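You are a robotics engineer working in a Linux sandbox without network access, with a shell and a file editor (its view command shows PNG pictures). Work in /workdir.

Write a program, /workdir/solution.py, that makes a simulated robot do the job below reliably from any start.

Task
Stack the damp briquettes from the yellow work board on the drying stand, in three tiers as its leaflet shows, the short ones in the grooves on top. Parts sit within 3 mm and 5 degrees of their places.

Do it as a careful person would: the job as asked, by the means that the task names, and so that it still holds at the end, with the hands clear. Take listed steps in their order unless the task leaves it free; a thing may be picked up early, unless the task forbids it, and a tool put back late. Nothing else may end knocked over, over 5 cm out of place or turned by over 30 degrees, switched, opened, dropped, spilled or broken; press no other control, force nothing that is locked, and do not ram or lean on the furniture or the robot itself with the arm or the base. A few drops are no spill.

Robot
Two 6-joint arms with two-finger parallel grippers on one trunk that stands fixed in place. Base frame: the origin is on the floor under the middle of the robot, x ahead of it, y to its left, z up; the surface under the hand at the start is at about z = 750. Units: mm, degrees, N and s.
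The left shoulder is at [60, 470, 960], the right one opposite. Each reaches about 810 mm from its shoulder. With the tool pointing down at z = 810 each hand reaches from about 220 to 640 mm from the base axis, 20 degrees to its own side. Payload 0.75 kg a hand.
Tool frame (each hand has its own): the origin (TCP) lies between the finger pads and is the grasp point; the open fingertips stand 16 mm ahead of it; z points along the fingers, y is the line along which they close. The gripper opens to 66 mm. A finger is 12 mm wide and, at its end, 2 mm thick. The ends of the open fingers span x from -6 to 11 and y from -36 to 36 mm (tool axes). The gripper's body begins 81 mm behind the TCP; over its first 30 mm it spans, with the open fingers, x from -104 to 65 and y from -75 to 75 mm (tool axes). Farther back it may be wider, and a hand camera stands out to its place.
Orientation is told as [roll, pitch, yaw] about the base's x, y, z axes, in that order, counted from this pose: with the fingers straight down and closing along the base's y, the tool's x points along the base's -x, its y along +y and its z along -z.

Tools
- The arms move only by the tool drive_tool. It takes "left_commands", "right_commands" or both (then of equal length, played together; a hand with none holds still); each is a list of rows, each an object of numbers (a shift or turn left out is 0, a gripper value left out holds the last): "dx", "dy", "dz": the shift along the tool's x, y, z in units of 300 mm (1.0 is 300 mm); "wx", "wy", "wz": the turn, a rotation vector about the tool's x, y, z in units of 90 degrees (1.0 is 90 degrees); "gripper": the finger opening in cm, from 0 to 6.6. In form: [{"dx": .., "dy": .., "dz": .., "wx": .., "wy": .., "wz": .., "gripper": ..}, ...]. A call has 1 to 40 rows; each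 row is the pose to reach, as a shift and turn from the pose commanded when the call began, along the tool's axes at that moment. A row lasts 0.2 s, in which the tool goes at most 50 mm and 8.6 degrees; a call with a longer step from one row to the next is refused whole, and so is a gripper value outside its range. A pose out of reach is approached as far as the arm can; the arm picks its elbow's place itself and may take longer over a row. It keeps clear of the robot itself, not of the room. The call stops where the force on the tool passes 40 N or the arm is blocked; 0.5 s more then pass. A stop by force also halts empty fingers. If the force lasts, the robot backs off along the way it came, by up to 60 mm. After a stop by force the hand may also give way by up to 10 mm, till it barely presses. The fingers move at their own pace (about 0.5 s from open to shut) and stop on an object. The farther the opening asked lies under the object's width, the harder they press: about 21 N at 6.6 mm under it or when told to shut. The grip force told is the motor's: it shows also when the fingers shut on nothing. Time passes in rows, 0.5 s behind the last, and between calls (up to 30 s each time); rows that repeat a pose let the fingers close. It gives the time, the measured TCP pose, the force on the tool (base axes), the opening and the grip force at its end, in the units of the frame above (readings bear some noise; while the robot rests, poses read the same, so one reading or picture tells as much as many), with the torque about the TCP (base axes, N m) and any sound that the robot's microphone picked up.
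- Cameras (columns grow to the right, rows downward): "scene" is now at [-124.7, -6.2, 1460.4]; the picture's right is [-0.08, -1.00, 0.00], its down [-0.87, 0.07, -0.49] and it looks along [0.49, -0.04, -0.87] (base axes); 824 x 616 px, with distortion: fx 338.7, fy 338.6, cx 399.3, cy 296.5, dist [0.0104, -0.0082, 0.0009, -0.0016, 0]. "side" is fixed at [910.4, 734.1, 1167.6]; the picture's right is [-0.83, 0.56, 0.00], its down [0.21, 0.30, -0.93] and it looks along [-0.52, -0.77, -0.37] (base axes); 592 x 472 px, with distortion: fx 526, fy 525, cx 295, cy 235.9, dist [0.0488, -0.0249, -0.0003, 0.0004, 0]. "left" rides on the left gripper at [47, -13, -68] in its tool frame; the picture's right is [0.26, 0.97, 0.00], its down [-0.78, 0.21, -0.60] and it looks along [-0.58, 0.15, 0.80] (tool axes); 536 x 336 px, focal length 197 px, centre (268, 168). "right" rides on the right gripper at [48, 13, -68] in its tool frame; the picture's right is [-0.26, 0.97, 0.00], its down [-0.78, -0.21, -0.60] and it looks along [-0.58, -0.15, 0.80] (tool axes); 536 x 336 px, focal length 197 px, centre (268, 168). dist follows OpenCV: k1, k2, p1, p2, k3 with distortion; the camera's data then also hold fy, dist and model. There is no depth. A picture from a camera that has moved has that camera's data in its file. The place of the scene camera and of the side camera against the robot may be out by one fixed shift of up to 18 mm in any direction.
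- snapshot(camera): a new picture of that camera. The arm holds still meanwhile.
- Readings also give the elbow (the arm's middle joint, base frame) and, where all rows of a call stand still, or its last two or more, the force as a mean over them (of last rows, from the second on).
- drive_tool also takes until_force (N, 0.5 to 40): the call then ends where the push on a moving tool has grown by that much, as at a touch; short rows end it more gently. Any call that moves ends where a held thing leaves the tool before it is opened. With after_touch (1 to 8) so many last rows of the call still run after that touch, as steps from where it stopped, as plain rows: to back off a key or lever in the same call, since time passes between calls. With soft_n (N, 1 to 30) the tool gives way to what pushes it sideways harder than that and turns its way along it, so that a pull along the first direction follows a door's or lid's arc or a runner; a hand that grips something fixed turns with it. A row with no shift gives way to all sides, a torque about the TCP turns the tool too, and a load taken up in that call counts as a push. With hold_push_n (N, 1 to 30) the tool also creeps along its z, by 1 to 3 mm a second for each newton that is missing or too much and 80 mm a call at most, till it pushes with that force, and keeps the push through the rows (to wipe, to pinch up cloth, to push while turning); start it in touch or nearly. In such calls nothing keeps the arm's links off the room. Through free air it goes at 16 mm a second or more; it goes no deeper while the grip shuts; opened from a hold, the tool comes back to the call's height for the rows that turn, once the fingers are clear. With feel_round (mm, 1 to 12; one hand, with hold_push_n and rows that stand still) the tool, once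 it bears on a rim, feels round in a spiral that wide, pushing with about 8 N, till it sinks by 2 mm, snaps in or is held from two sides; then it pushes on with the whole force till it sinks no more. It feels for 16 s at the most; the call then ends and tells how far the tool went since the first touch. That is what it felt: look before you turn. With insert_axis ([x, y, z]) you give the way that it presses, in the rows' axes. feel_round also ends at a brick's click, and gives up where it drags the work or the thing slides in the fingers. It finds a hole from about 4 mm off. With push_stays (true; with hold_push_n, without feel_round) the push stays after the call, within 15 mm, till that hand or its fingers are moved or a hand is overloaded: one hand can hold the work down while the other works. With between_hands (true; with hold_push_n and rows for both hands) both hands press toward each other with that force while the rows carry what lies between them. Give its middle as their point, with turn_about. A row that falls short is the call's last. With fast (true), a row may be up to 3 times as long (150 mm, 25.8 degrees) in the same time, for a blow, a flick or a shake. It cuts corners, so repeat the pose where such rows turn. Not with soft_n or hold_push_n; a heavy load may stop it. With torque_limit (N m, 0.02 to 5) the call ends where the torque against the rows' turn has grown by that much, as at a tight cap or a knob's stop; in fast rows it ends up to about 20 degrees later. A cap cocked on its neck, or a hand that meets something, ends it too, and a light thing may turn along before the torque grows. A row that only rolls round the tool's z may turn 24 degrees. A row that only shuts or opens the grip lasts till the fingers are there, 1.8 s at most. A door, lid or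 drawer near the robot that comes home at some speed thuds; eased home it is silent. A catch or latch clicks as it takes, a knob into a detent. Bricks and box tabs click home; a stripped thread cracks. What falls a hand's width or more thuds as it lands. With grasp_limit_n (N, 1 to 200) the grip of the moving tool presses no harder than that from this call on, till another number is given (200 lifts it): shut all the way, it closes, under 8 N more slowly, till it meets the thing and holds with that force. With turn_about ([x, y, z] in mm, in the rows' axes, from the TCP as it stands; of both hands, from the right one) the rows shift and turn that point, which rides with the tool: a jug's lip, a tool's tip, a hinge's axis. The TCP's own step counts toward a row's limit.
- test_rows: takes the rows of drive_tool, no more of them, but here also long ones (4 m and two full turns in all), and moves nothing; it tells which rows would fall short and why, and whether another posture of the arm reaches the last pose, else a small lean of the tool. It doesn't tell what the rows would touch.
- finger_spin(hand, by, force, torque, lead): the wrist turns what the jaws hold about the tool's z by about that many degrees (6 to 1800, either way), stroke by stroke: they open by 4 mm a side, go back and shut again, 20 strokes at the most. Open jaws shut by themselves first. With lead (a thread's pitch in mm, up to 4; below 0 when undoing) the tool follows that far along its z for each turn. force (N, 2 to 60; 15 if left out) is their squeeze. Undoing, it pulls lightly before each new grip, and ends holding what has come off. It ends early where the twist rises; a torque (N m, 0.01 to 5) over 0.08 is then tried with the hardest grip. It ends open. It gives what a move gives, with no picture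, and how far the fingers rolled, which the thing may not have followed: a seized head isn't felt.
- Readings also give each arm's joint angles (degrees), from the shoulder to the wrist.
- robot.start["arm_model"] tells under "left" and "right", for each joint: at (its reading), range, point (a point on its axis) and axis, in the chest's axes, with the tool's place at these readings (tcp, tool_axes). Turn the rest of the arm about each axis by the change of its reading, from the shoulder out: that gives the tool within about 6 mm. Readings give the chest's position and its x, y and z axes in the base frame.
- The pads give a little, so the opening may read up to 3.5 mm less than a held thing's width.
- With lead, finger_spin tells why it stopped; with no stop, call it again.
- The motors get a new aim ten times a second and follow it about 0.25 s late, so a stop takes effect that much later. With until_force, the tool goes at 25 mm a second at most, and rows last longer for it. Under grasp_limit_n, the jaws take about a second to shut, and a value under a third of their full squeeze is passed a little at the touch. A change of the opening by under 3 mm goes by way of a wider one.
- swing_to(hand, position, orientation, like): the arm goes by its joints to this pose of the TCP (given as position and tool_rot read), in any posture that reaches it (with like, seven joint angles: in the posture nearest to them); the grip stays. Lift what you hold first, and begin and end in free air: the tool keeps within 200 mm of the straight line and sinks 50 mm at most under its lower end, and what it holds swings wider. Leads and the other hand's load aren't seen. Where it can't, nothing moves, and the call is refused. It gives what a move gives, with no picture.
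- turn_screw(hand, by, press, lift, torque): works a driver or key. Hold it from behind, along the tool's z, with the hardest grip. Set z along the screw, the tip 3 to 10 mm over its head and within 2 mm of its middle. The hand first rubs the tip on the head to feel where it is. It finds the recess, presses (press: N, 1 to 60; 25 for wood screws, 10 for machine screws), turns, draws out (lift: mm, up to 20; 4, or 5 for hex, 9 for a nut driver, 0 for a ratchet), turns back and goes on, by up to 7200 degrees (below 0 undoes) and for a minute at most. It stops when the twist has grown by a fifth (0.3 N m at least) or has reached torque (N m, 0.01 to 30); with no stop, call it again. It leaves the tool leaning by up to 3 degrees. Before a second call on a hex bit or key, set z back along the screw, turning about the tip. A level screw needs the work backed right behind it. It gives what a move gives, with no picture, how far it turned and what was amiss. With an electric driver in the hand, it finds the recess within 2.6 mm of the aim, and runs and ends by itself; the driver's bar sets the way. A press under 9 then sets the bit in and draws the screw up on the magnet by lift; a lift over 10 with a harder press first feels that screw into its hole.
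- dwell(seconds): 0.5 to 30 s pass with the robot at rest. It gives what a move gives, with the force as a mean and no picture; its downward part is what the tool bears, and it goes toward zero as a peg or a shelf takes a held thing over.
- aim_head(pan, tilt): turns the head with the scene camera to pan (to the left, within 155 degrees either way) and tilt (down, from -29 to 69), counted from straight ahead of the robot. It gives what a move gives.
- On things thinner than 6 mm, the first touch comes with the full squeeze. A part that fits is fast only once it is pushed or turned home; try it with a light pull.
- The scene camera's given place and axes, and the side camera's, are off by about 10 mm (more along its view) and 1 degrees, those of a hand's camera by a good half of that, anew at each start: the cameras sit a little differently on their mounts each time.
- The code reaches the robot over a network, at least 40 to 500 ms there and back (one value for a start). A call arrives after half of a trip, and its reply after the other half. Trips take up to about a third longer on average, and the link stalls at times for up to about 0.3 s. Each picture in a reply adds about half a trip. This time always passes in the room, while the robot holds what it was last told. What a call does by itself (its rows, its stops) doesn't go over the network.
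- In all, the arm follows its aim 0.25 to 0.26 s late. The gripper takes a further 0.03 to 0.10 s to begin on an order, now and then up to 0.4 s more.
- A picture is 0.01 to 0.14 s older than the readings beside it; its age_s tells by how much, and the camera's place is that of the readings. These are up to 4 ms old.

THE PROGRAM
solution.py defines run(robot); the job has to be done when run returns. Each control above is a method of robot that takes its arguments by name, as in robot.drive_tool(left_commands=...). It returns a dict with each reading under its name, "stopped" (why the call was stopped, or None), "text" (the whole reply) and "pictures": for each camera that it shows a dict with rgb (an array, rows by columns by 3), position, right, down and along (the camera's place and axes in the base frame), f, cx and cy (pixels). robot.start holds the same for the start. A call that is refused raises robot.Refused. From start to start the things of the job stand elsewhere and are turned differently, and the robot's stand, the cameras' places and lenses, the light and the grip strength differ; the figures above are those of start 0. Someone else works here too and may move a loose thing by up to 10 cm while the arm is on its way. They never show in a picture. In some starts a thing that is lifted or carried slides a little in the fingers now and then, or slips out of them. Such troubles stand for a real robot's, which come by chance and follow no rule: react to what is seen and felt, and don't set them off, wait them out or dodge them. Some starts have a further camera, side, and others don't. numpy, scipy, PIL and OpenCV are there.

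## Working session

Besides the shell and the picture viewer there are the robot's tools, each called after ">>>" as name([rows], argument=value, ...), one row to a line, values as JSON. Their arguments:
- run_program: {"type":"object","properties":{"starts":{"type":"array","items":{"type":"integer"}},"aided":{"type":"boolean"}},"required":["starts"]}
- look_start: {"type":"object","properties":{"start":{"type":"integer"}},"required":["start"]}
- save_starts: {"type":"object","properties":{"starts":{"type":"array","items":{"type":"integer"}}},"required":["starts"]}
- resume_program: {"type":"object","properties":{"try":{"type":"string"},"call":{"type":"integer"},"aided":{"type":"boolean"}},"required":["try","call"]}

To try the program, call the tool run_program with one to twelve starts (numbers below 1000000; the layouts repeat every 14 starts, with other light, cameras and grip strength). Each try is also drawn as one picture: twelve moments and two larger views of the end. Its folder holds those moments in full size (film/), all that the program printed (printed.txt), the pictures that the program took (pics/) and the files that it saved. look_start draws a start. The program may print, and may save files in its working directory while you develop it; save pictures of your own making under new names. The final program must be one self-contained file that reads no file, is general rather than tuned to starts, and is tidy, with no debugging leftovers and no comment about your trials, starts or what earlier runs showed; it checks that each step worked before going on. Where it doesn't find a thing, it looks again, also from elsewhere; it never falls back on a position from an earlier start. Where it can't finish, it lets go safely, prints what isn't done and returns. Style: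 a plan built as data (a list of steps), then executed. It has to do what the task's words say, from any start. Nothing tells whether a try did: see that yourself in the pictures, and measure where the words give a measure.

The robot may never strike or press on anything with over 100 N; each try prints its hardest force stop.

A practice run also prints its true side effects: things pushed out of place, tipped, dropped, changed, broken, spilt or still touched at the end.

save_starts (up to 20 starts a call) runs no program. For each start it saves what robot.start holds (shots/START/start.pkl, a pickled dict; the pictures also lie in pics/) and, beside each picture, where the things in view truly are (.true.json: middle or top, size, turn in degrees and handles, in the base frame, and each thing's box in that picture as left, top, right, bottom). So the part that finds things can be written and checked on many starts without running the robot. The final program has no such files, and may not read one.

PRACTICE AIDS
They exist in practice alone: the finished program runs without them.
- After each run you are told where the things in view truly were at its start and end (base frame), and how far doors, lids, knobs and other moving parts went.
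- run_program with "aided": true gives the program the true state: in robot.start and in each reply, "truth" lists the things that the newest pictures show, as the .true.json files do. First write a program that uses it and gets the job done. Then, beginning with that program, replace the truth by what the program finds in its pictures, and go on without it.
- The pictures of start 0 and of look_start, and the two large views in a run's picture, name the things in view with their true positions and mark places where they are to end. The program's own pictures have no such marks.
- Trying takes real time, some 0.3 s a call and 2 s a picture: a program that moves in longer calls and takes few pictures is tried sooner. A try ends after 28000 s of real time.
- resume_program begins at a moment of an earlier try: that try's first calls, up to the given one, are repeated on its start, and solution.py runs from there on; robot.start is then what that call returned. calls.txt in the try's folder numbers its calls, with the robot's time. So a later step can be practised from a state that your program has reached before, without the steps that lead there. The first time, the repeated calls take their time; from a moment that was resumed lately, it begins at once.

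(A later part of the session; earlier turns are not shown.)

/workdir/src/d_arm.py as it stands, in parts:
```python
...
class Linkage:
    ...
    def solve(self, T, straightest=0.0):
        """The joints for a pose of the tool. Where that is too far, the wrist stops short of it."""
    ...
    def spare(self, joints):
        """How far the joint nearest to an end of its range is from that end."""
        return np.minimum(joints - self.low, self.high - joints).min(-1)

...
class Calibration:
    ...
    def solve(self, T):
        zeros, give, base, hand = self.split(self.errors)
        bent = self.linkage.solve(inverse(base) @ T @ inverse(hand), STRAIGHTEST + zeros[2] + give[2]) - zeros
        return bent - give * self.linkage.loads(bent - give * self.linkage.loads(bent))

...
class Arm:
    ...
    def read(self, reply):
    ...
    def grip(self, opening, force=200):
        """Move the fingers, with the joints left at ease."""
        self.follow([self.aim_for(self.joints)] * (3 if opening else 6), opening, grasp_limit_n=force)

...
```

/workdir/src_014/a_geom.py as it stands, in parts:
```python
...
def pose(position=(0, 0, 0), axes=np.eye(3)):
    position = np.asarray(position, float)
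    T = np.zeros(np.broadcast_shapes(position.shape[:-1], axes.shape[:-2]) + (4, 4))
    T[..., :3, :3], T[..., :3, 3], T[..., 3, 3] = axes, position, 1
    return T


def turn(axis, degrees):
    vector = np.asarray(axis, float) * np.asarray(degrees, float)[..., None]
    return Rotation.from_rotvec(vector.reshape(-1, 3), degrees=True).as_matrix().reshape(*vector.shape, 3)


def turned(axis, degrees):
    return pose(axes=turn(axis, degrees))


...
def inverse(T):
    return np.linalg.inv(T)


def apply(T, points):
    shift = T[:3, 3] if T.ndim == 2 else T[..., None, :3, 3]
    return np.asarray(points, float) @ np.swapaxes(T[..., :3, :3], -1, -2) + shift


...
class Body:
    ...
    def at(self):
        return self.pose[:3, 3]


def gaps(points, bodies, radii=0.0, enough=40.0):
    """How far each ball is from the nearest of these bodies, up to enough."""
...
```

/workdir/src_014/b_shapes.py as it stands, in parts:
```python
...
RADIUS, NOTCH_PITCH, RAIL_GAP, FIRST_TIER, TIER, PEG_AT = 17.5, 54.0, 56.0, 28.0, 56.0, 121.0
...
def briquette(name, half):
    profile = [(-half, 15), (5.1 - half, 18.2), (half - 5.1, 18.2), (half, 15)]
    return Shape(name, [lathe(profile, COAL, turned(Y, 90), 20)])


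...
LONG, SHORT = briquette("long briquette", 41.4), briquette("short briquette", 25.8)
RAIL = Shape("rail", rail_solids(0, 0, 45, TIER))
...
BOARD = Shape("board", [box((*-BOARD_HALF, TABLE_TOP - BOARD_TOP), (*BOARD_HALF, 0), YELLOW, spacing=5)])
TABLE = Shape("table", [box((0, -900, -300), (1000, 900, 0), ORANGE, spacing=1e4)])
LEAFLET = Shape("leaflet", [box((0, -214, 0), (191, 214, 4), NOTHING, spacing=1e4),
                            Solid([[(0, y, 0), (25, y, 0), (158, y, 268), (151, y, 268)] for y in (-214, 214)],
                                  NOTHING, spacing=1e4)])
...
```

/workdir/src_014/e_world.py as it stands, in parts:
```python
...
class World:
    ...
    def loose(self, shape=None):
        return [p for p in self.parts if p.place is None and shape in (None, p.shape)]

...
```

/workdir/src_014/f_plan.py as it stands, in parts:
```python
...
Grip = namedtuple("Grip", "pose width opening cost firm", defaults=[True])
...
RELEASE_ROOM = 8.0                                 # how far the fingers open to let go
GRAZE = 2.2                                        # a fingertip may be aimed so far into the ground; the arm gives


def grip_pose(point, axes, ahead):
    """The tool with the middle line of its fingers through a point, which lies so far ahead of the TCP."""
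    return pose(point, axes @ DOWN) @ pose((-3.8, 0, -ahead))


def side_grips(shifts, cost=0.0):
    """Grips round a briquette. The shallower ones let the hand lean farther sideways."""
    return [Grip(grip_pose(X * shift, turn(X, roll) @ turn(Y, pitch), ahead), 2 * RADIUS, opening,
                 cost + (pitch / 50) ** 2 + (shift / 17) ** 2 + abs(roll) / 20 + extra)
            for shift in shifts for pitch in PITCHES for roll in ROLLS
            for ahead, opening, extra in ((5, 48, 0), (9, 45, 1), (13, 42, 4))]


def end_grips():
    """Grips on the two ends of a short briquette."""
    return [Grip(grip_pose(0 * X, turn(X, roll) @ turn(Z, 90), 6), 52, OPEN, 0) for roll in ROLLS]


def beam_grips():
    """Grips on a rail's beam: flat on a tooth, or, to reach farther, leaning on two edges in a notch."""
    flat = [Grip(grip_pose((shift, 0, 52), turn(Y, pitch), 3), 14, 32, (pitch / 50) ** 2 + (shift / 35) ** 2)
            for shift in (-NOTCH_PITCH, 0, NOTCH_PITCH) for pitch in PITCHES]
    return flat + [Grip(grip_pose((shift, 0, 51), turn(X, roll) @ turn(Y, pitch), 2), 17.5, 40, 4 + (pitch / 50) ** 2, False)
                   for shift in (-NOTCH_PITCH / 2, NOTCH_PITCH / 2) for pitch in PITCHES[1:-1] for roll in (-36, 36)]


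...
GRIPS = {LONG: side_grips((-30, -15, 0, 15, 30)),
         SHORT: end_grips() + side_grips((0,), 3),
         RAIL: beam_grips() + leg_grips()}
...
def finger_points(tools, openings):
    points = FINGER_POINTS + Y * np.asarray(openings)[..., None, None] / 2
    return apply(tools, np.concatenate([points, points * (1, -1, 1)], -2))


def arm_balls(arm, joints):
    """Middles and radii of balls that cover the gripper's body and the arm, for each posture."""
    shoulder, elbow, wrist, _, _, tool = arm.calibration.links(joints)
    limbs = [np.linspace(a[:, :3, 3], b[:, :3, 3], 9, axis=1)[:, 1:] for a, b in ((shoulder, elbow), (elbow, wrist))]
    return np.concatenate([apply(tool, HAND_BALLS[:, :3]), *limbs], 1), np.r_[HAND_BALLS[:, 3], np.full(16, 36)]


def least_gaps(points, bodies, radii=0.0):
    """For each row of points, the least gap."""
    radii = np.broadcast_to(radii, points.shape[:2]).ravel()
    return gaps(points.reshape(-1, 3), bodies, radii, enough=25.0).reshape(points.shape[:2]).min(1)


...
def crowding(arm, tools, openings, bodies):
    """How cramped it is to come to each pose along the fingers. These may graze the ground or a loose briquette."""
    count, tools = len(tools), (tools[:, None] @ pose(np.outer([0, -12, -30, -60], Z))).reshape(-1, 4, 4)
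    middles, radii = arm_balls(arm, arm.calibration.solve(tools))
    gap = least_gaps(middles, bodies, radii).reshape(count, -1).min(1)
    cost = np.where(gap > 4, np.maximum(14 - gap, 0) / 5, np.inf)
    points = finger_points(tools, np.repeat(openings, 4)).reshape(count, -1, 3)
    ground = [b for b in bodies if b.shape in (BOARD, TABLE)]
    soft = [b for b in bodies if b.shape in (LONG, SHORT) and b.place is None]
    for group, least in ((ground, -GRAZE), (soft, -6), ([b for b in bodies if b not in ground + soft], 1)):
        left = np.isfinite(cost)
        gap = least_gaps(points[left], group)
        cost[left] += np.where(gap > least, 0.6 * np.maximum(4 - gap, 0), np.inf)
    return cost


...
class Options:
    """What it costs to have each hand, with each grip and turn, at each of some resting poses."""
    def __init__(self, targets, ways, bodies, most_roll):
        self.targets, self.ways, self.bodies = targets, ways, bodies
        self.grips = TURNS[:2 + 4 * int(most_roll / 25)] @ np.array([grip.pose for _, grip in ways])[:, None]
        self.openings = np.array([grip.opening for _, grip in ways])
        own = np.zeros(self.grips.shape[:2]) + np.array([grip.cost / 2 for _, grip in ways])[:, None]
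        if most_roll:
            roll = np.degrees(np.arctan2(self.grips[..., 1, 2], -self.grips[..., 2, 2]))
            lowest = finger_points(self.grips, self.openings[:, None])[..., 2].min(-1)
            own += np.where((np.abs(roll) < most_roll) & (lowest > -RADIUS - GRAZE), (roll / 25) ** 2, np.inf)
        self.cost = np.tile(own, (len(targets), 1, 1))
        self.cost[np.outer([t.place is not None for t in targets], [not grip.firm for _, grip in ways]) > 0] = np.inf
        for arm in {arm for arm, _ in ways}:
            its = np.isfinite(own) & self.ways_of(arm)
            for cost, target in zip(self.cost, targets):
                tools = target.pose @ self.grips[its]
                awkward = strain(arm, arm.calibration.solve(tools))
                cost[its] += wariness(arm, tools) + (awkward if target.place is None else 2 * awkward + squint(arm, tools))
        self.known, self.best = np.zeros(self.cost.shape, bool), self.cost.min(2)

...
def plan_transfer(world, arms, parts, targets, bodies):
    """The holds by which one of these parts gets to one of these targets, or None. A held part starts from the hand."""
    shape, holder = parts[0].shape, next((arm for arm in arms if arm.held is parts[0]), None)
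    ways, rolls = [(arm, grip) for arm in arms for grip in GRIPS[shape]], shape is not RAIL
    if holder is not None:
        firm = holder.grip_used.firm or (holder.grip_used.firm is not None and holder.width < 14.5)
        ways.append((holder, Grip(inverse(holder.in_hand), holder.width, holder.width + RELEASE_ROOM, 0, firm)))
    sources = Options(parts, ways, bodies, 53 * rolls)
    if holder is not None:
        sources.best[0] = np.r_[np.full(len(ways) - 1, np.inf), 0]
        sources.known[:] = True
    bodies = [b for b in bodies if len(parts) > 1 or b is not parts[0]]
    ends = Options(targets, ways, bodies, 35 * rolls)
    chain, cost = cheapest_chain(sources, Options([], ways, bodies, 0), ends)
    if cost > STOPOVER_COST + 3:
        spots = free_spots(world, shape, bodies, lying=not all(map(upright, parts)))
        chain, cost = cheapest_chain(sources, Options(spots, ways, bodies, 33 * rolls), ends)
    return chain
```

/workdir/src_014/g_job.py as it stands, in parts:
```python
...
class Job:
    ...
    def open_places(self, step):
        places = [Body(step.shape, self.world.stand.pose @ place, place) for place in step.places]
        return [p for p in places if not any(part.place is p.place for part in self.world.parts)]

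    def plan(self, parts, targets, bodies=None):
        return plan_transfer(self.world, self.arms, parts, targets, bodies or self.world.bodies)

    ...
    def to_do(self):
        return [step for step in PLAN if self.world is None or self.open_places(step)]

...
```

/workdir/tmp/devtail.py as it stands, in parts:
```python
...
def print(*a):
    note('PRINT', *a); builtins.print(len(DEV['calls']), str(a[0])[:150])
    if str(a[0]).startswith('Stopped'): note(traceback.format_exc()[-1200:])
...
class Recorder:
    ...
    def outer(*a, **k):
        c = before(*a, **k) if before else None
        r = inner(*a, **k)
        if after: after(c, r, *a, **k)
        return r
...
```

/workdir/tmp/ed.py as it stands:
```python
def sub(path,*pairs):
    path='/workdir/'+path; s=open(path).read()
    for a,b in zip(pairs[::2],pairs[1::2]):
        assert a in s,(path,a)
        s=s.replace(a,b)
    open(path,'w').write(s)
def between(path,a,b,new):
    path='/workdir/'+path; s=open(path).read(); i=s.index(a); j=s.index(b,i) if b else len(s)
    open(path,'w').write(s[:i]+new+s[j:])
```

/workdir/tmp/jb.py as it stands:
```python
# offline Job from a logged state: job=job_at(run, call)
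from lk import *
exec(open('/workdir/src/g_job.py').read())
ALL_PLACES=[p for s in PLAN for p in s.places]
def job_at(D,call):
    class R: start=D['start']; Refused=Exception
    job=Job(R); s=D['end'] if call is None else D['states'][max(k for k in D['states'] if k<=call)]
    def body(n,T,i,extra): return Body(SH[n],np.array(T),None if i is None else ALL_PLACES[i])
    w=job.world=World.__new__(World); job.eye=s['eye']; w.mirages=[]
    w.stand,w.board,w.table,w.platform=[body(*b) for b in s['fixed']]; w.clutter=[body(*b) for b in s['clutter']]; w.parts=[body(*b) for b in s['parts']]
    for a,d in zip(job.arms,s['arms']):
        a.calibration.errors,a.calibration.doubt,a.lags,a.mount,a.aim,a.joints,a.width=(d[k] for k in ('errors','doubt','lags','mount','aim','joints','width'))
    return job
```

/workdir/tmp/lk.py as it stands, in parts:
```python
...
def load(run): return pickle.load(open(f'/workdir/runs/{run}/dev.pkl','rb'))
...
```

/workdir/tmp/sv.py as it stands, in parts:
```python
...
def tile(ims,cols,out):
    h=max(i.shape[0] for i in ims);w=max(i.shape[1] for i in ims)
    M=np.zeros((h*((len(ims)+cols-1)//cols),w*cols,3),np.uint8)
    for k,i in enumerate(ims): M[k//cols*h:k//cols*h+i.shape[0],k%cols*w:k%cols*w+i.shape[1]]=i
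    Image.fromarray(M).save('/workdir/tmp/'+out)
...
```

```bash
cd /workdir/tmp && python3 - <<'E'
exec(open('ed.py').read())
between('src/f_plan.py','def side_grips','def end_grips','''def side_grips(shifts, cost=0.0):
    """Grips round a briquette. The shallower ones let the hand lean farther sideways, and so reach farther."""
    styles = [(roll, ahead, opening, extra + abs(roll) / 20)
              for roll in ROLLS for ahead, opening, extra in ((5, 48, 0), (9, 45, 1), (13, 42, 4))]
    styles += [(roll, 15, 42, 12) for roll in (-7, 7)]
    return [Grip(grip_pose(X * shift, turn(X, roll) @ turn(Y, pitch), ahead), 2 * RADIUS, opening,
                 cost + (pitch / 50) ** 2 + (shift / 17) ** 2 + extra, ahead < 15)
            for shift in shifts for pitch in PITCHES for roll, ahead, opening, extra in styles]


''')
sub('src/f_plan.py',
'''    flat = [Grip(grip_pose((shift, 0, 52), turn(Y, pitch), 3), 14, 32, (pitch / 50) ** 2 + (shift / 35) ** 2)
            for shift in (-NOTCH_PITCH, 0, NOTCH_PITCH) for pitch in PITCHES]
''','''    flat = [Grip(grip_pose((shift, 0, 52), turn(Y, pitch), ahead), 14, opening, (pitch / 50) ** 2 + (shift / 35) ** 2 + extra)
            for shift in (-NOTCH_PITCH, 0, NOTCH_PITCH) for pitch in PITCHES
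            for ahead, opening, extra in ((3, 32, 0), (7, 23, 4))]
''',
'53 * rolls','55 * rolls',
'''These may graze the ground or a loose briquette."""''','''These may graze the ground or a loose part."""''',
'''    ground = [b for b in bodies if b.shape in (BOARD, TABLE)]
    soft = [b for b in bodies if b.shape in (LONG, SHORT) and b.place is None]
    for group, least in ((ground, -GRAZE), (soft, -6), ([b for b in bodies if b not in ground + soft], 1)):
        left = np.isfinite(cost)
        gap = least_gaps(points[left], group)
''','''    leasts = [-GRAZE.get(b.shape, -1) if b.place is None else 1 for b in bodies]
    for least in sorted(set(leasts)):
        left = np.isfinite(cost)
        gap = least_gaps(points[left], [b for b, its in zip(bodies, leasts) if its == least])
''',
'''GRAZE = 2.2                                        # a fingertip may be aimed so far into the ground; the arm gives
''','''GRAZE = {BOARD: 2.2, TABLE: 2.2, RAIL: 2, LONG: 6, SHORT: 6}     # a finger may be aimed so far into these: they or it give
''',
'-RADIUS - GRAZE)','-RADIUS - GRAZE[BOARD])')
E
cat > p7.py <<'E'
from jb import *
for run in sys.argv[1:]:
    D=load(run); job=job_at(D,None); w=job.world; step=job.to_do()[0]; t=time.time()
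    ch=job.plan(w.loose(step.shape),job.open_places(step))
    print(run,time.time()-t,[p.at.round() for p in w.loose(step.shape)])
    for h in ch or []:
        T=h.target.pose@h.turn@h.grip.pose; print('  ',h.arm.name,h.target.at.round(),'z',T[:3,2].round(2),h.grip.pose[:3,3].round(),h.grip.opening,h.arm.calibration.solve(T).round())
E
sed -i "s/    return job/    for a in job.arms: a.lags=LAGS.copy()\n    return job/" jb.py; OMP_NUM_THREADS=1 python3 p7.py 014_start46 014_start54
```

```text
014_start46 1.7173762321472168 [array([ 751., -186.,  767.])]
014_start54 0.301145076751709 [array([619.,  13., 759.]), array([586.,  56., 759.])]
   left [586.  56. 759.] z [ 0.57 -0.26 -0.78] [30. -2. 53.] 40 [-46.  69.  42.  27.  38.  36.]
   left [483. 298. 759.] z [ 0.26  0.57 -0.78] [30. -2. 53.] 40 [-37.  53.  72.  45.  72. -51.]
   left [483. 298. 759.] z [ 0. -0. -1.] [ 4.  0. 55.] 32 [-24.  43.  82.   4.  58. -22.]
   left [358.  57. 843.] z [ 0.  0. -1.] [ 4.  0. 55.] 32 [-57.  47.  57.   5.  79.  35.]
```

```bash
cd /workdir/tmp && cat > p8.py <<'E'
from jb import *
D=load(sys.argv[1]); job=job_at(D,None); w=job.world; p=w.loose(LONG)[0]
ways=[(a,g) for a in job.arms for g in GRIPS[LONG]]
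o=Options([p],ways,w.bodies,55); idx=np.argwhere(np.isfinite(o.cost[0])); print(len(idx))
for i,k in idx[:8]:
    T=p.pose@o.grips[i,k]; a,g=ways[i]
    print(round(o.cost[0,i,k],1),a.calibration.solve(T).round(),[(b.shape.name,crowding(a,T[None],[g.opening],[b])[0].round(1)) for b in w.bodies if b is not p and crowding(a,T[None],[g.opening],[b])[0]>0])
E
OMP_NUM_THREADS=1 python3 p8.py 014_start46
```

```text
8
19.2 [ 29.  80.  35. -48.  19. 131.] [('board', np.float64(inf)), ('table', np.float64(3.5)), ('short briquette', np.float64(inf))]
18.6 [23. 79. 35. 25. 16. 57.] [('board', np.float64(inf)), ('table', np.float64(3.1)), ('leaflet', np.float64(inf)), ('short briquette', np.float64(inf))]
18.4 [ 27.  80.  34. -45.  18. 127.] [('board', np.float64(inf)), ('table', np.float64(3.6)), ('short briquette', np.float64(inf))]
17.9 [22. 80. 33. 28. 18. 53.] [('board', np.float64(4.4)), ('table', np.float64(3.2)), ('leaflet', np.float64(inf)), ('short briquette', np.float64(inf))]
18.5 [ 26.  80.  33. -41.  18. 123.] [('board', np.float64(inf)), ('table', np.float64(3.6)), ('short briquette', np.float64(inf))]
18.3 [  21.   80.   33.   27.   18. -126.] [('board', np.float64(4.2)), ('table', np.float64(3.2)), ('leaflet', np.float64(inf)), ('short briquette', np.float64(inf))]
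18.1 [  23.   79.   34.   25.   17. -123.] [('board', np.float64(4.4)), ('table', np.float64(3.2)), ('leaflet', np.float64(inf)), ('short briquette', np.float64(inf))]
18.9 [  24.   79.   36.   22.   15. -119.] [('board', np.float64(inf)), ('table', np.float64(3.1)), ('leaflet', np.float64(0.7)), ('short briquette', np.float64(inf))]
```

```bash
cd /workdir/tmp && cat > p9.py <<'E'
from jb import *
for run in sys.argv[1:]:
    D=load(run); job=job_at(D,None); w=job.world; p=max(w.loose(LONG),key=lambda b:b.at[0]); a=job.arms[1]
    leaf=[b for b in w.clutter if b.shape is LEAFLET]; print(run,'leaflet',apply(leaf[0].pose,[(0,214,0),(155,214,268)]).round(),'part-board',apply(inverse(w.board.pose),p.at).round(1))
    res=[]
    for roll in (45,48,50,53,56):
     for ahead,op in ((13,42),(15,42),(17,41)):
      for sg in (-1,1):
       for flip in (0,180):
        for shift in (-30,-15,0,15,30):
         for pitch in range(-30,31,5):
            T=p.pose@turned(Z,flip)@grip_pose(X*shift,turn(X,sg*roll)@turn(Y,pitch),ahead); q=a.calibration.solve(T)
            if q[4]>10 and abs(q[3])<110 and q[2]>19 and a.linkage.spare(q)>0.3:
                tools=T@pose(np.outer([0,-12,-30,-60],Z)); m,r=arm_balls(a,a.calibration.solve(tools)); g=gaps(m.reshape(-1,3),leaf,np.tile(r,4)).reshape(4,-1)
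                fb=least_gaps(finger_points(tools,[op]*4),[w.board,w.table]).min()
                res.append((round(min(g.min()-4,(fb+2.2)*3),1),roll,ahead,flip,shift,pitch,'leaf',g.min(1).round().tolist(),g.min(0).argmin(),'fing',round(fb,1),q.round().tolist()))
    for r in sorted(res,reverse=True)[:9]: print(*r)
E
OMP_NUM_THREADS=1 python3 p9.py 014_start46 011_start32; OMP_NUM_THREADS=1 python3 - <<'E'
import sys; sys.path.insert(0,'/workdir/tmp')
from lk import *
D=load('014_start46'); ks=[k for k,L in enumerate(D['looks']) if L['doubt'] is None and 'scene' in D['calls'][L['call']-1][2].get('pictures',{})]; print(ks[-1])
E
cat sc.py
```

```text
014_start46 leaflet [[ 470. -345.  750.]
 [ 618. -300. 1018.]] part-board [ 229.3 -244.8    8.2]
10.8 48 17 180 15 5 leaf [22.0, 22.0, 20.0, 21.0] 28 fing 1.4 [25.0, 80.0, 29.0, -2.0, 24.0, -96.0]
10.1 48 17 0 -30 -5 leaf [24.0, 26.0, 24.0, 26.0] 27 fing 1.2 [25.0, 80.0, 30.0, -2.0, 23.0, 84.0]
9.9 48 17 180 15 10 leaf [33.0, 35.0, 39.0, 40.0] 27 fing 1.1 [27.0, 81.0, 29.0, -19.0, 24.0, -80.0]
9.9 48 17 0 -15 -10 leaf [25.0, 31.0, 30.0, 35.0] 27 fing 1.1 [26.0, 80.0, 29.0, -16.0, 24.0, 97.0]
9.5 50 17 0 -30 -5 leaf [26.0, 25.0, 23.0, 25.0] 28 fing 1.0 [25.0, 79.0, 33.0, -2.0, 19.0, 84.0]
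9.3 48 17 0 -30 -10 leaf [37.0, 38.0, 40.0, 40.0] 27 fing 0.9 [27.0, 80.0, 30.0, -19.0, 24.0, 101.0]
8.8 48 17 0 -30 -15 leaf [40.0, 40.0, 40.0, 35.0] 10 fing 0.7 [29.0, 81.0, 29.0, -33.0, 27.0, 115.0]
8.7 48 17 180 30 0 leaf [19.0, 17.0, 15.0, 13.0] 29 fing 0.7 [24.0, 80.0, 30.0, 11.0, 25.0, -109.0]
8.7 48 17 0 -15 -5 leaf [14.0, 13.0, 14.0, 13.0] 29 fing 1.4 [24.0, 80.0, 29.0, 1.0, 24.0, 80.0]
011_start32 leaflet [[ 452. -352.  750.]
 [ 600. -306. 1018.]] part-board [ 228.6 -245.4    8.4]
11.4 48 17 180 15 5 leaf [21.0, 24.0, 23.0, 22.0] 27 fing 1.6 [25.0, 80.0, 30.0, -2.0, 23.0, -98.0]
10.6 48 17 0 -15 -10 leaf [28.0, 32.0, 33.0, 37.0] 27 fing 1.3 [26.0, 80.0, 30.0, -15.0, 24.0, 95.0]
10.4 48 17 180 15 10 leaf [36.0, 36.0, 40.0, 40.0] 27 fing 1.3 [27.0, 80.0, 30.0, -19.0, 24.0, -80.0]
10.4 48 17 180 0 10 leaf [24.0, 29.0, 28.0, 30.0] 27 fing 1.3 [25.0, 81.0, 29.0, -16.0, 24.0, -84.0]
10.4 48 17 0 0 -10 leaf [17.0, 20.0, 20.0, 22.0] 27 fing 1.3 [24.0, 81.0, 29.0, -12.0, 24.0, 91.0]
10.0 48 17 0 -15 -5 leaf [17.0, 16.0, 14.0, 15.0] 28 fing 1.6 [24.0, 80.0, 29.0, 2.0, 24.0, 78.0]
9.3 50 17 0 -15 -5 leaf [16.0, 15.0, 13.0, 13.0] 28 fing 1.1 [24.0, 79.0, 33.0, 4.0, 20.0, 77.0]
9.2 50 17 180 15 5 leaf [22.0, 23.0, 21.0, 21.0] 14 fing 0.9 [25.0, 79.0, 33.0, -1.0, 19.0, -98.0]
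9.2 48 17 180 30 0 leaf [20.0, 20.0, 17.0, 15.0] 14 fing 0.9 [24.0, 80.0, 31.0, 12.0, 24.0, -111.0]
318
# scene picture(s) with all bodies' outlines: sc.py cols scale RUN:fit ...
from lk import *
ims=[]; k=float(sys.argv[2])
for spec in sys.argv[3:]:
    run,a=spec.split(':'); D=load(run); v,B,W,L=scene(D,int(a))
    im=np.ascontiguousarray(cv2.resize(np.clip(v.rgb,0,255).astype(np.uint8),None,fx=k,fy=k,interpolation=cv2.INTER_CUBIC))
    for b in B:
        if b.shape in (TABLE,PLATFORM): continue
        for s in (b.shape.solids if b.shape in (BIN,LEAFLET) else [b.shape.hull]):
            h=cv2.convexHull(np.round((v.project(apply(b.pose,s.corners))+.5)*k).astype(np.int32)); cv2.polylines(im,[h],True,(0,255,0) if b.shape is not SHORT else (0,255,255),1)
    im=np.ascontiguousarray(im[int(100*k):int(430*k),int(130*k):int(720*k)]); cv2.putText(im,spec,(5,18),0,0.55,(255,255,255),2); ims.append(im)
tile(ims,int(sys.argv[1]),'m1.png')
```

```bash
cd /workdir && wc -l src/* && ls runs | tail -20
```

```text
  184 src/a_geom.py
   50 src/b_shapes.py
  107 src/c2_search.py
  267 src/c_view.py
  248 src/d_arm.py
  211 src/e_world.py
  261 src/f_plan.py
  419 src/g_job.py
 1747 total
011_start33
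011_start35
011_start36
011_start37
011_start38
011_start41
012_start28
013_start28
014_start42
014_start43
014_start45
014_start46
014_start47
014_start49
014_start50
014_start51
014_start52
014_start53
014_start54
014_start55
```

```bash
cd /workdir && cat src/a_geom.py src/b_shapes.py
```

```text
import contextlib
import itertools
from collections import namedtuple

import cv2
import numpy as np
from scipy.spatial.transform import Rotation


class Trouble(Exception):
    """Something did not work out."""


class Slid(Trouble):
    """A held part may have slid in the fingers, and has to be set down and gripped anew."""


# ---------------------------------------------------------------- poses (4 x 4, or arrays of them; mm and degrees)

X, Y, Z = np.eye(3)
DOWN = np.diag([-1.0, 1.0, -1.0])     # the tool's axes with the fingers straight down


def pose(position=(0, 0, 0), axes=np.eye(3)):
    position = np.asarray(position, float)
    T = np.zeros(np.broadcast_shapes(position.shape[:-1], axes.shape[:-2]) + (4, 4))
    T[..., :3, :3], T[..., :3, 3], T[..., 3, 3] = axes, position, 1
    return T


def turn(axis, degrees):
    vector = np.asarray(axis, float) * np.asarray(degrees, float)[..., None]
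    return Rotation.from_rotvec(vector.reshape(-1, 3), degrees=True).as_matrix().reshape(*vector.shape, 3)


def turned(axis, degrees):
    return pose(axes=turn(axis, degrees))


def turn_of(axes):
    """The rotation vector of a rotation matrix, in degrees."""
    return Rotation.from_matrix(axes.reshape(-1, 3, 3)).as_rotvec(degrees=True).reshape(axes.shape[:-1])


def inverse(T):
    return np.linalg.inv(T)


def apply(T, points):
    shift = T[:3, 3] if T.ndim == 2 else T[..., None, :3, 3]
    return np.asarray(points, float) @ np.swapaxes(T[..., :3, :3], -1, -2) + shift


def shifted(T, by):
    return pose(T[..., :3, 3] + by, T[..., :3, :3])


def step_pose(step):
    """The pose of a step: a shift in mm and a rotation vector in degrees."""
    return pose(step[..., :3], turn(step[..., 3:], 1))


def step_of(T):
    return np.concatenate([T[..., :3, 3], turn_of(T[..., :3, :3])], -1)


def step_between(A, B):
    """The step from pose A to pose B, along the world's axes."""
    return step_of(pose(B[..., :3, 3] - A[..., :3, 3], B[..., :3, :3] @ np.swapaxes(A[..., :3, :3], -1, -2)))


def unit(v):
    return v / (np.linalg.norm(v, axis=-1, keepdims=True) + 1e-12)


def size(v):
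    return float(np.linalg.norm(v))


def heading(T):
    """The direction of a pose's x axis seen from above, in degrees."""
    return float(np.degrees(np.arctan2(T[1, 0], T[0, 0])))


def levelled(T):
    """The pose rolled about its x axis till its y axis is level."""
    across = unit(np.cross(Z, T[:3, 0]))
    return pose(T[:3, 3], np.c_[T[:3, 0], across, np.cross(T[:3, 0], across)])


# ---------------------------------------------------------------- shapes

NOTHING, WOOD, PEG, BLUE, COAL, YELLOW, ORANGE, FINGER, WHITE = range(9)


class Solid:
    """A convex piece, lofted through rings of corners, with points along its edges."""

    def __init__(self, rings, material, smooth=False, spacing=2.5):
        rings = np.asarray(rings, float)
        levels, n = rings.shape[:2]
        self.material, self.corners = material, rings.reshape(-1, 3)
        middle = self.corners.mean(0)

        def plane(face):
            centre = face.mean(0)
            normal = unit(np.cross(face - centre, np.roll(face, -1, 0) - centre).sum(0))
            normal *= np.sign(normal @ (centre - middle))
            return np.r_[normal, normal @ centre]

        caps = [plane(rings[0]), plane(rings[-1])]
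        sides = [[plane(np.array([rings[k, i - 1], rings[k, i], rings[k + 1, i], rings[k + 1, i - 1]]))
                  for i in range(n)] for k in range(levels - 1)]
        self.planes = np.array(caps + sum(sides, []))
        bands = [[caps[0]] * n] + sides + [[caps[1]] * n]
        edges = [(rings[k, i - 1], rings[k, i], bands[k][i], bands[k + 1][i])
                 for k in range(levels) for i in range(n)]
        edges += [(rings[k, i], rings[k + 1, i], sides[k][i], sides[k][(i + 1) % n])
                  for k in range(levels - 1) for i in range(n)]
        rows = []
        for a, b, left, right in edges:
            count = max(1, int(size(b - a) / spacing + 0.37))
            rows += [np.r_[a + (b - a) * (j + 0.5) / count, unit(b - a), left[:3], right[:3], smooth]
                     for j in range(count)]
        self.edges = np.array(rows)

    def hit(self, origin, rays):
        """How far along each ray the piece begins (inf for a miss), and on which face."""
        toward = rays @ self.planes[:, :3].T
        reach = (self.planes[:, 3] - self.planes[:, :3] @ origin) / np.where(toward == 0, 1e-12, toward)
        entries = np.where(toward < 0, reach, -np.inf)
        face, enter = entries.argmax(1), entries.max(1)
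        leave = np.where(toward >= 0, reach, np.inf).min(1)
        return np.where((enter < leave) & (enter > 0), enter, np.inf), face

    def distance(self, points):
        """A lower bound of each point's distance from the piece, below zero inside it."""
        return (points @ self.planes[:, :3].T - self.planes[:, 3]).max(1)


def box(low, high, material, spacing=2.5):
    (a, b, c), (d, e, f) = low, high
    return Solid([[(a, b, z), (d, b, z), (d, e, z), (a, e, z)] for z in (c, f)], material, spacing=spacing)


def lathe(profile, material, place, n):
    """A round piece about the z axis of place, from (height, radius) pairs."""
    angles = (np.arange(n) + 0.5) * 2 * np.pi / n
    rings = [apply(place, np.c_[r * np.cos(angles), r * np.sin(angles), np.full(n, z)]) for z, r in profile]
    return Solid(rings, material, smooth=True)


class Shape:
    def __init__(self, name, solids):
        self.name, self.solids = name, solids
        self.edges = np.vstack([s.edges for s in solids])
        self.corners = np.vstack([s.corners for s in solids])
        self.hull = box(self.corners.min(0) - 0.1, self.corners.max(0) + 0.1, NOTHING, spacing=1e4)
        self.probes = self.edges[::1 + len(self.edges) // 150, :3]


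class Body:
    """A shape at a pose. Slack is how far a fit may move it: mm along its own axes, degrees about its pivot."""

    def __init__(self, shape, T, place=None):
        self.shape, self.pose, self.slack, self.pivot = shape, T, None, pose()
        self.support, self.seen = 0.0, 0
        self.place = place     # for a stacked part, its place on the stand
        self.twins = []        # other poses in which it would look much the same from afar

    @property
    def at(self):
        return self.pose[:3, 3]


def gaps(points, bodies, radii=0.0, enough=40.0):
    """How far each ball is from the nearest of these bodies, up to enough."""
    nearest, radii = np.full(len(points), enough), np.broadcast_to(radii, len(points))
    for body in bodies:
        local = (points - body.at) @ body.pose[:3, :3]
        near = np.flatnonzero(body.shape.hull.distance(local) - radii < nearest)
        for solid in body.shape.solids if len(near) else ():
            nearest[near] = np.minimum(nearest[near], solid.distance(local[near]) - radii[near])
    return nearest


# ---------------------------------------------------------------- the things of the job (mm)
# A part's x axis runs along its length. A briquette's origin is its middle, a rail's is level with its feet.

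TABLE_TOP, BOARD_TOP = 750.0, 759.0     # these two heights define the program's world frame
BOARD_HALF = np.array([174.5, 329.5])
RADIUS, NOTCH_PITCH, RAIL_GAP, FIRST_TIER, TIER, PEG_AT = 17.5, 54.0, 56.0, 28.0, 56.0, 121.0


def rail_solids(y, foot, under, top):
    """Two legs with pegs, and between them a beam with teeth."""
    solids = [box((-108, y - 7, under), (108, y + 7, top), WOOD)]
    teeth = [((x - 18.8, 0), (x + 18.8, 0), (x, 13.8)) for x in (-NOTCH_PITCH, 0, NOTCH_PITCH)]
    for end in (-1, 1):
        x = end * PEG_AT
        solids += [box((x - 13, y - 13, foot), (x + 13, y + 13, top), WOOD),
                   lathe([(0, 5.3), (11.6, 5.3), (14.9, 3.1)], PEG, pose((x, y, top)), 12)]
        teeth.append(((end * 89, 0), (end * 104.4, 0), (end * 104.4, 10.9)))
    return solids + [Solid([[(x, y + face, top + z) for x, z in tooth] for face in (-7, 7)], WOOD) for tooth in teeth]


def briquette(name, half):
    profile = [(-half, 15), (5.1 - half, 18.2), (half - 5.1, 18.2), (half, 15)]
    return Shape(name, [lathe(profile, COAL, turned(Y, 90), 20)])


def finger(side):
    """A finger in the tool's axes, with its pad at y = 0. Only its first piece is exact."""
    def ring(z, back, front, inner, outer):
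        return [(front, side * inner, z), (back, side * inner, z), (back, side * outer, z), (front, side * outer, z)]

    tip, waist = ring(16, -1.1, 8.7, -0.1, 1.4), ring(-14, -12.2, 14.8, 3, 14.3)
    knee, root = ring(-38, -23, 22, 6, 30), ring(-81, -42, 22, 11, 62)
    return Shape("finger", [Solid([tip, waist], FINGER, spacing=1), Solid([waist, knee], FINGER, spacing=1e3),
                            Solid([knee, root], FINGER, spacing=1e3)])


LONG, SHORT = briquette("long briquette", 41.4), briquette("short briquette", 25.8)
RAIL = Shape("rail", rail_solids(0, 0, 45, TIER))
STAND = Shape("stand", [box((-139, -57, 0), (139, 57, 17), BLUE)]
              + rail_solids(-RAIL_GAP / 2, 17, 17, FIRST_TIER) + rail_solids(RAIL_GAP / 2, 17, 17, FIRST_TIER))
BOARD = Shape("board", [box((*-BOARD_HALF, TABLE_TOP - BOARD_TOP), (*BOARD_HALF, 0), YELLOW, spacing=5)])
TABLE = Shape("table", [box((0, -900, -300), (1000, 900, 0), ORANGE, spacing=1e4)])
LEAFLET = Shape("leaflet", [box((0, -214, 0), (191, 214, 4), NOTHING, spacing=1e4),
                            Solid([[(0, y, 0), (25, y, 0), (158, y, 268), (151, y, 268)] for y in (-214, 214)],
                                  NOTHING, spacing=1e4)])
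BIN = Shape("bin", [box((-220, -160, 0), (240, 160, 100), NOTHING, spacing=1e4)])
PLATFORM = Shape("robot's platform", [box((-400, -700, 700), (170, 700, 850), NOTHING, spacing=1e4)])
FINGERS = {side: finger(side) for side in (-1, 1)}
```

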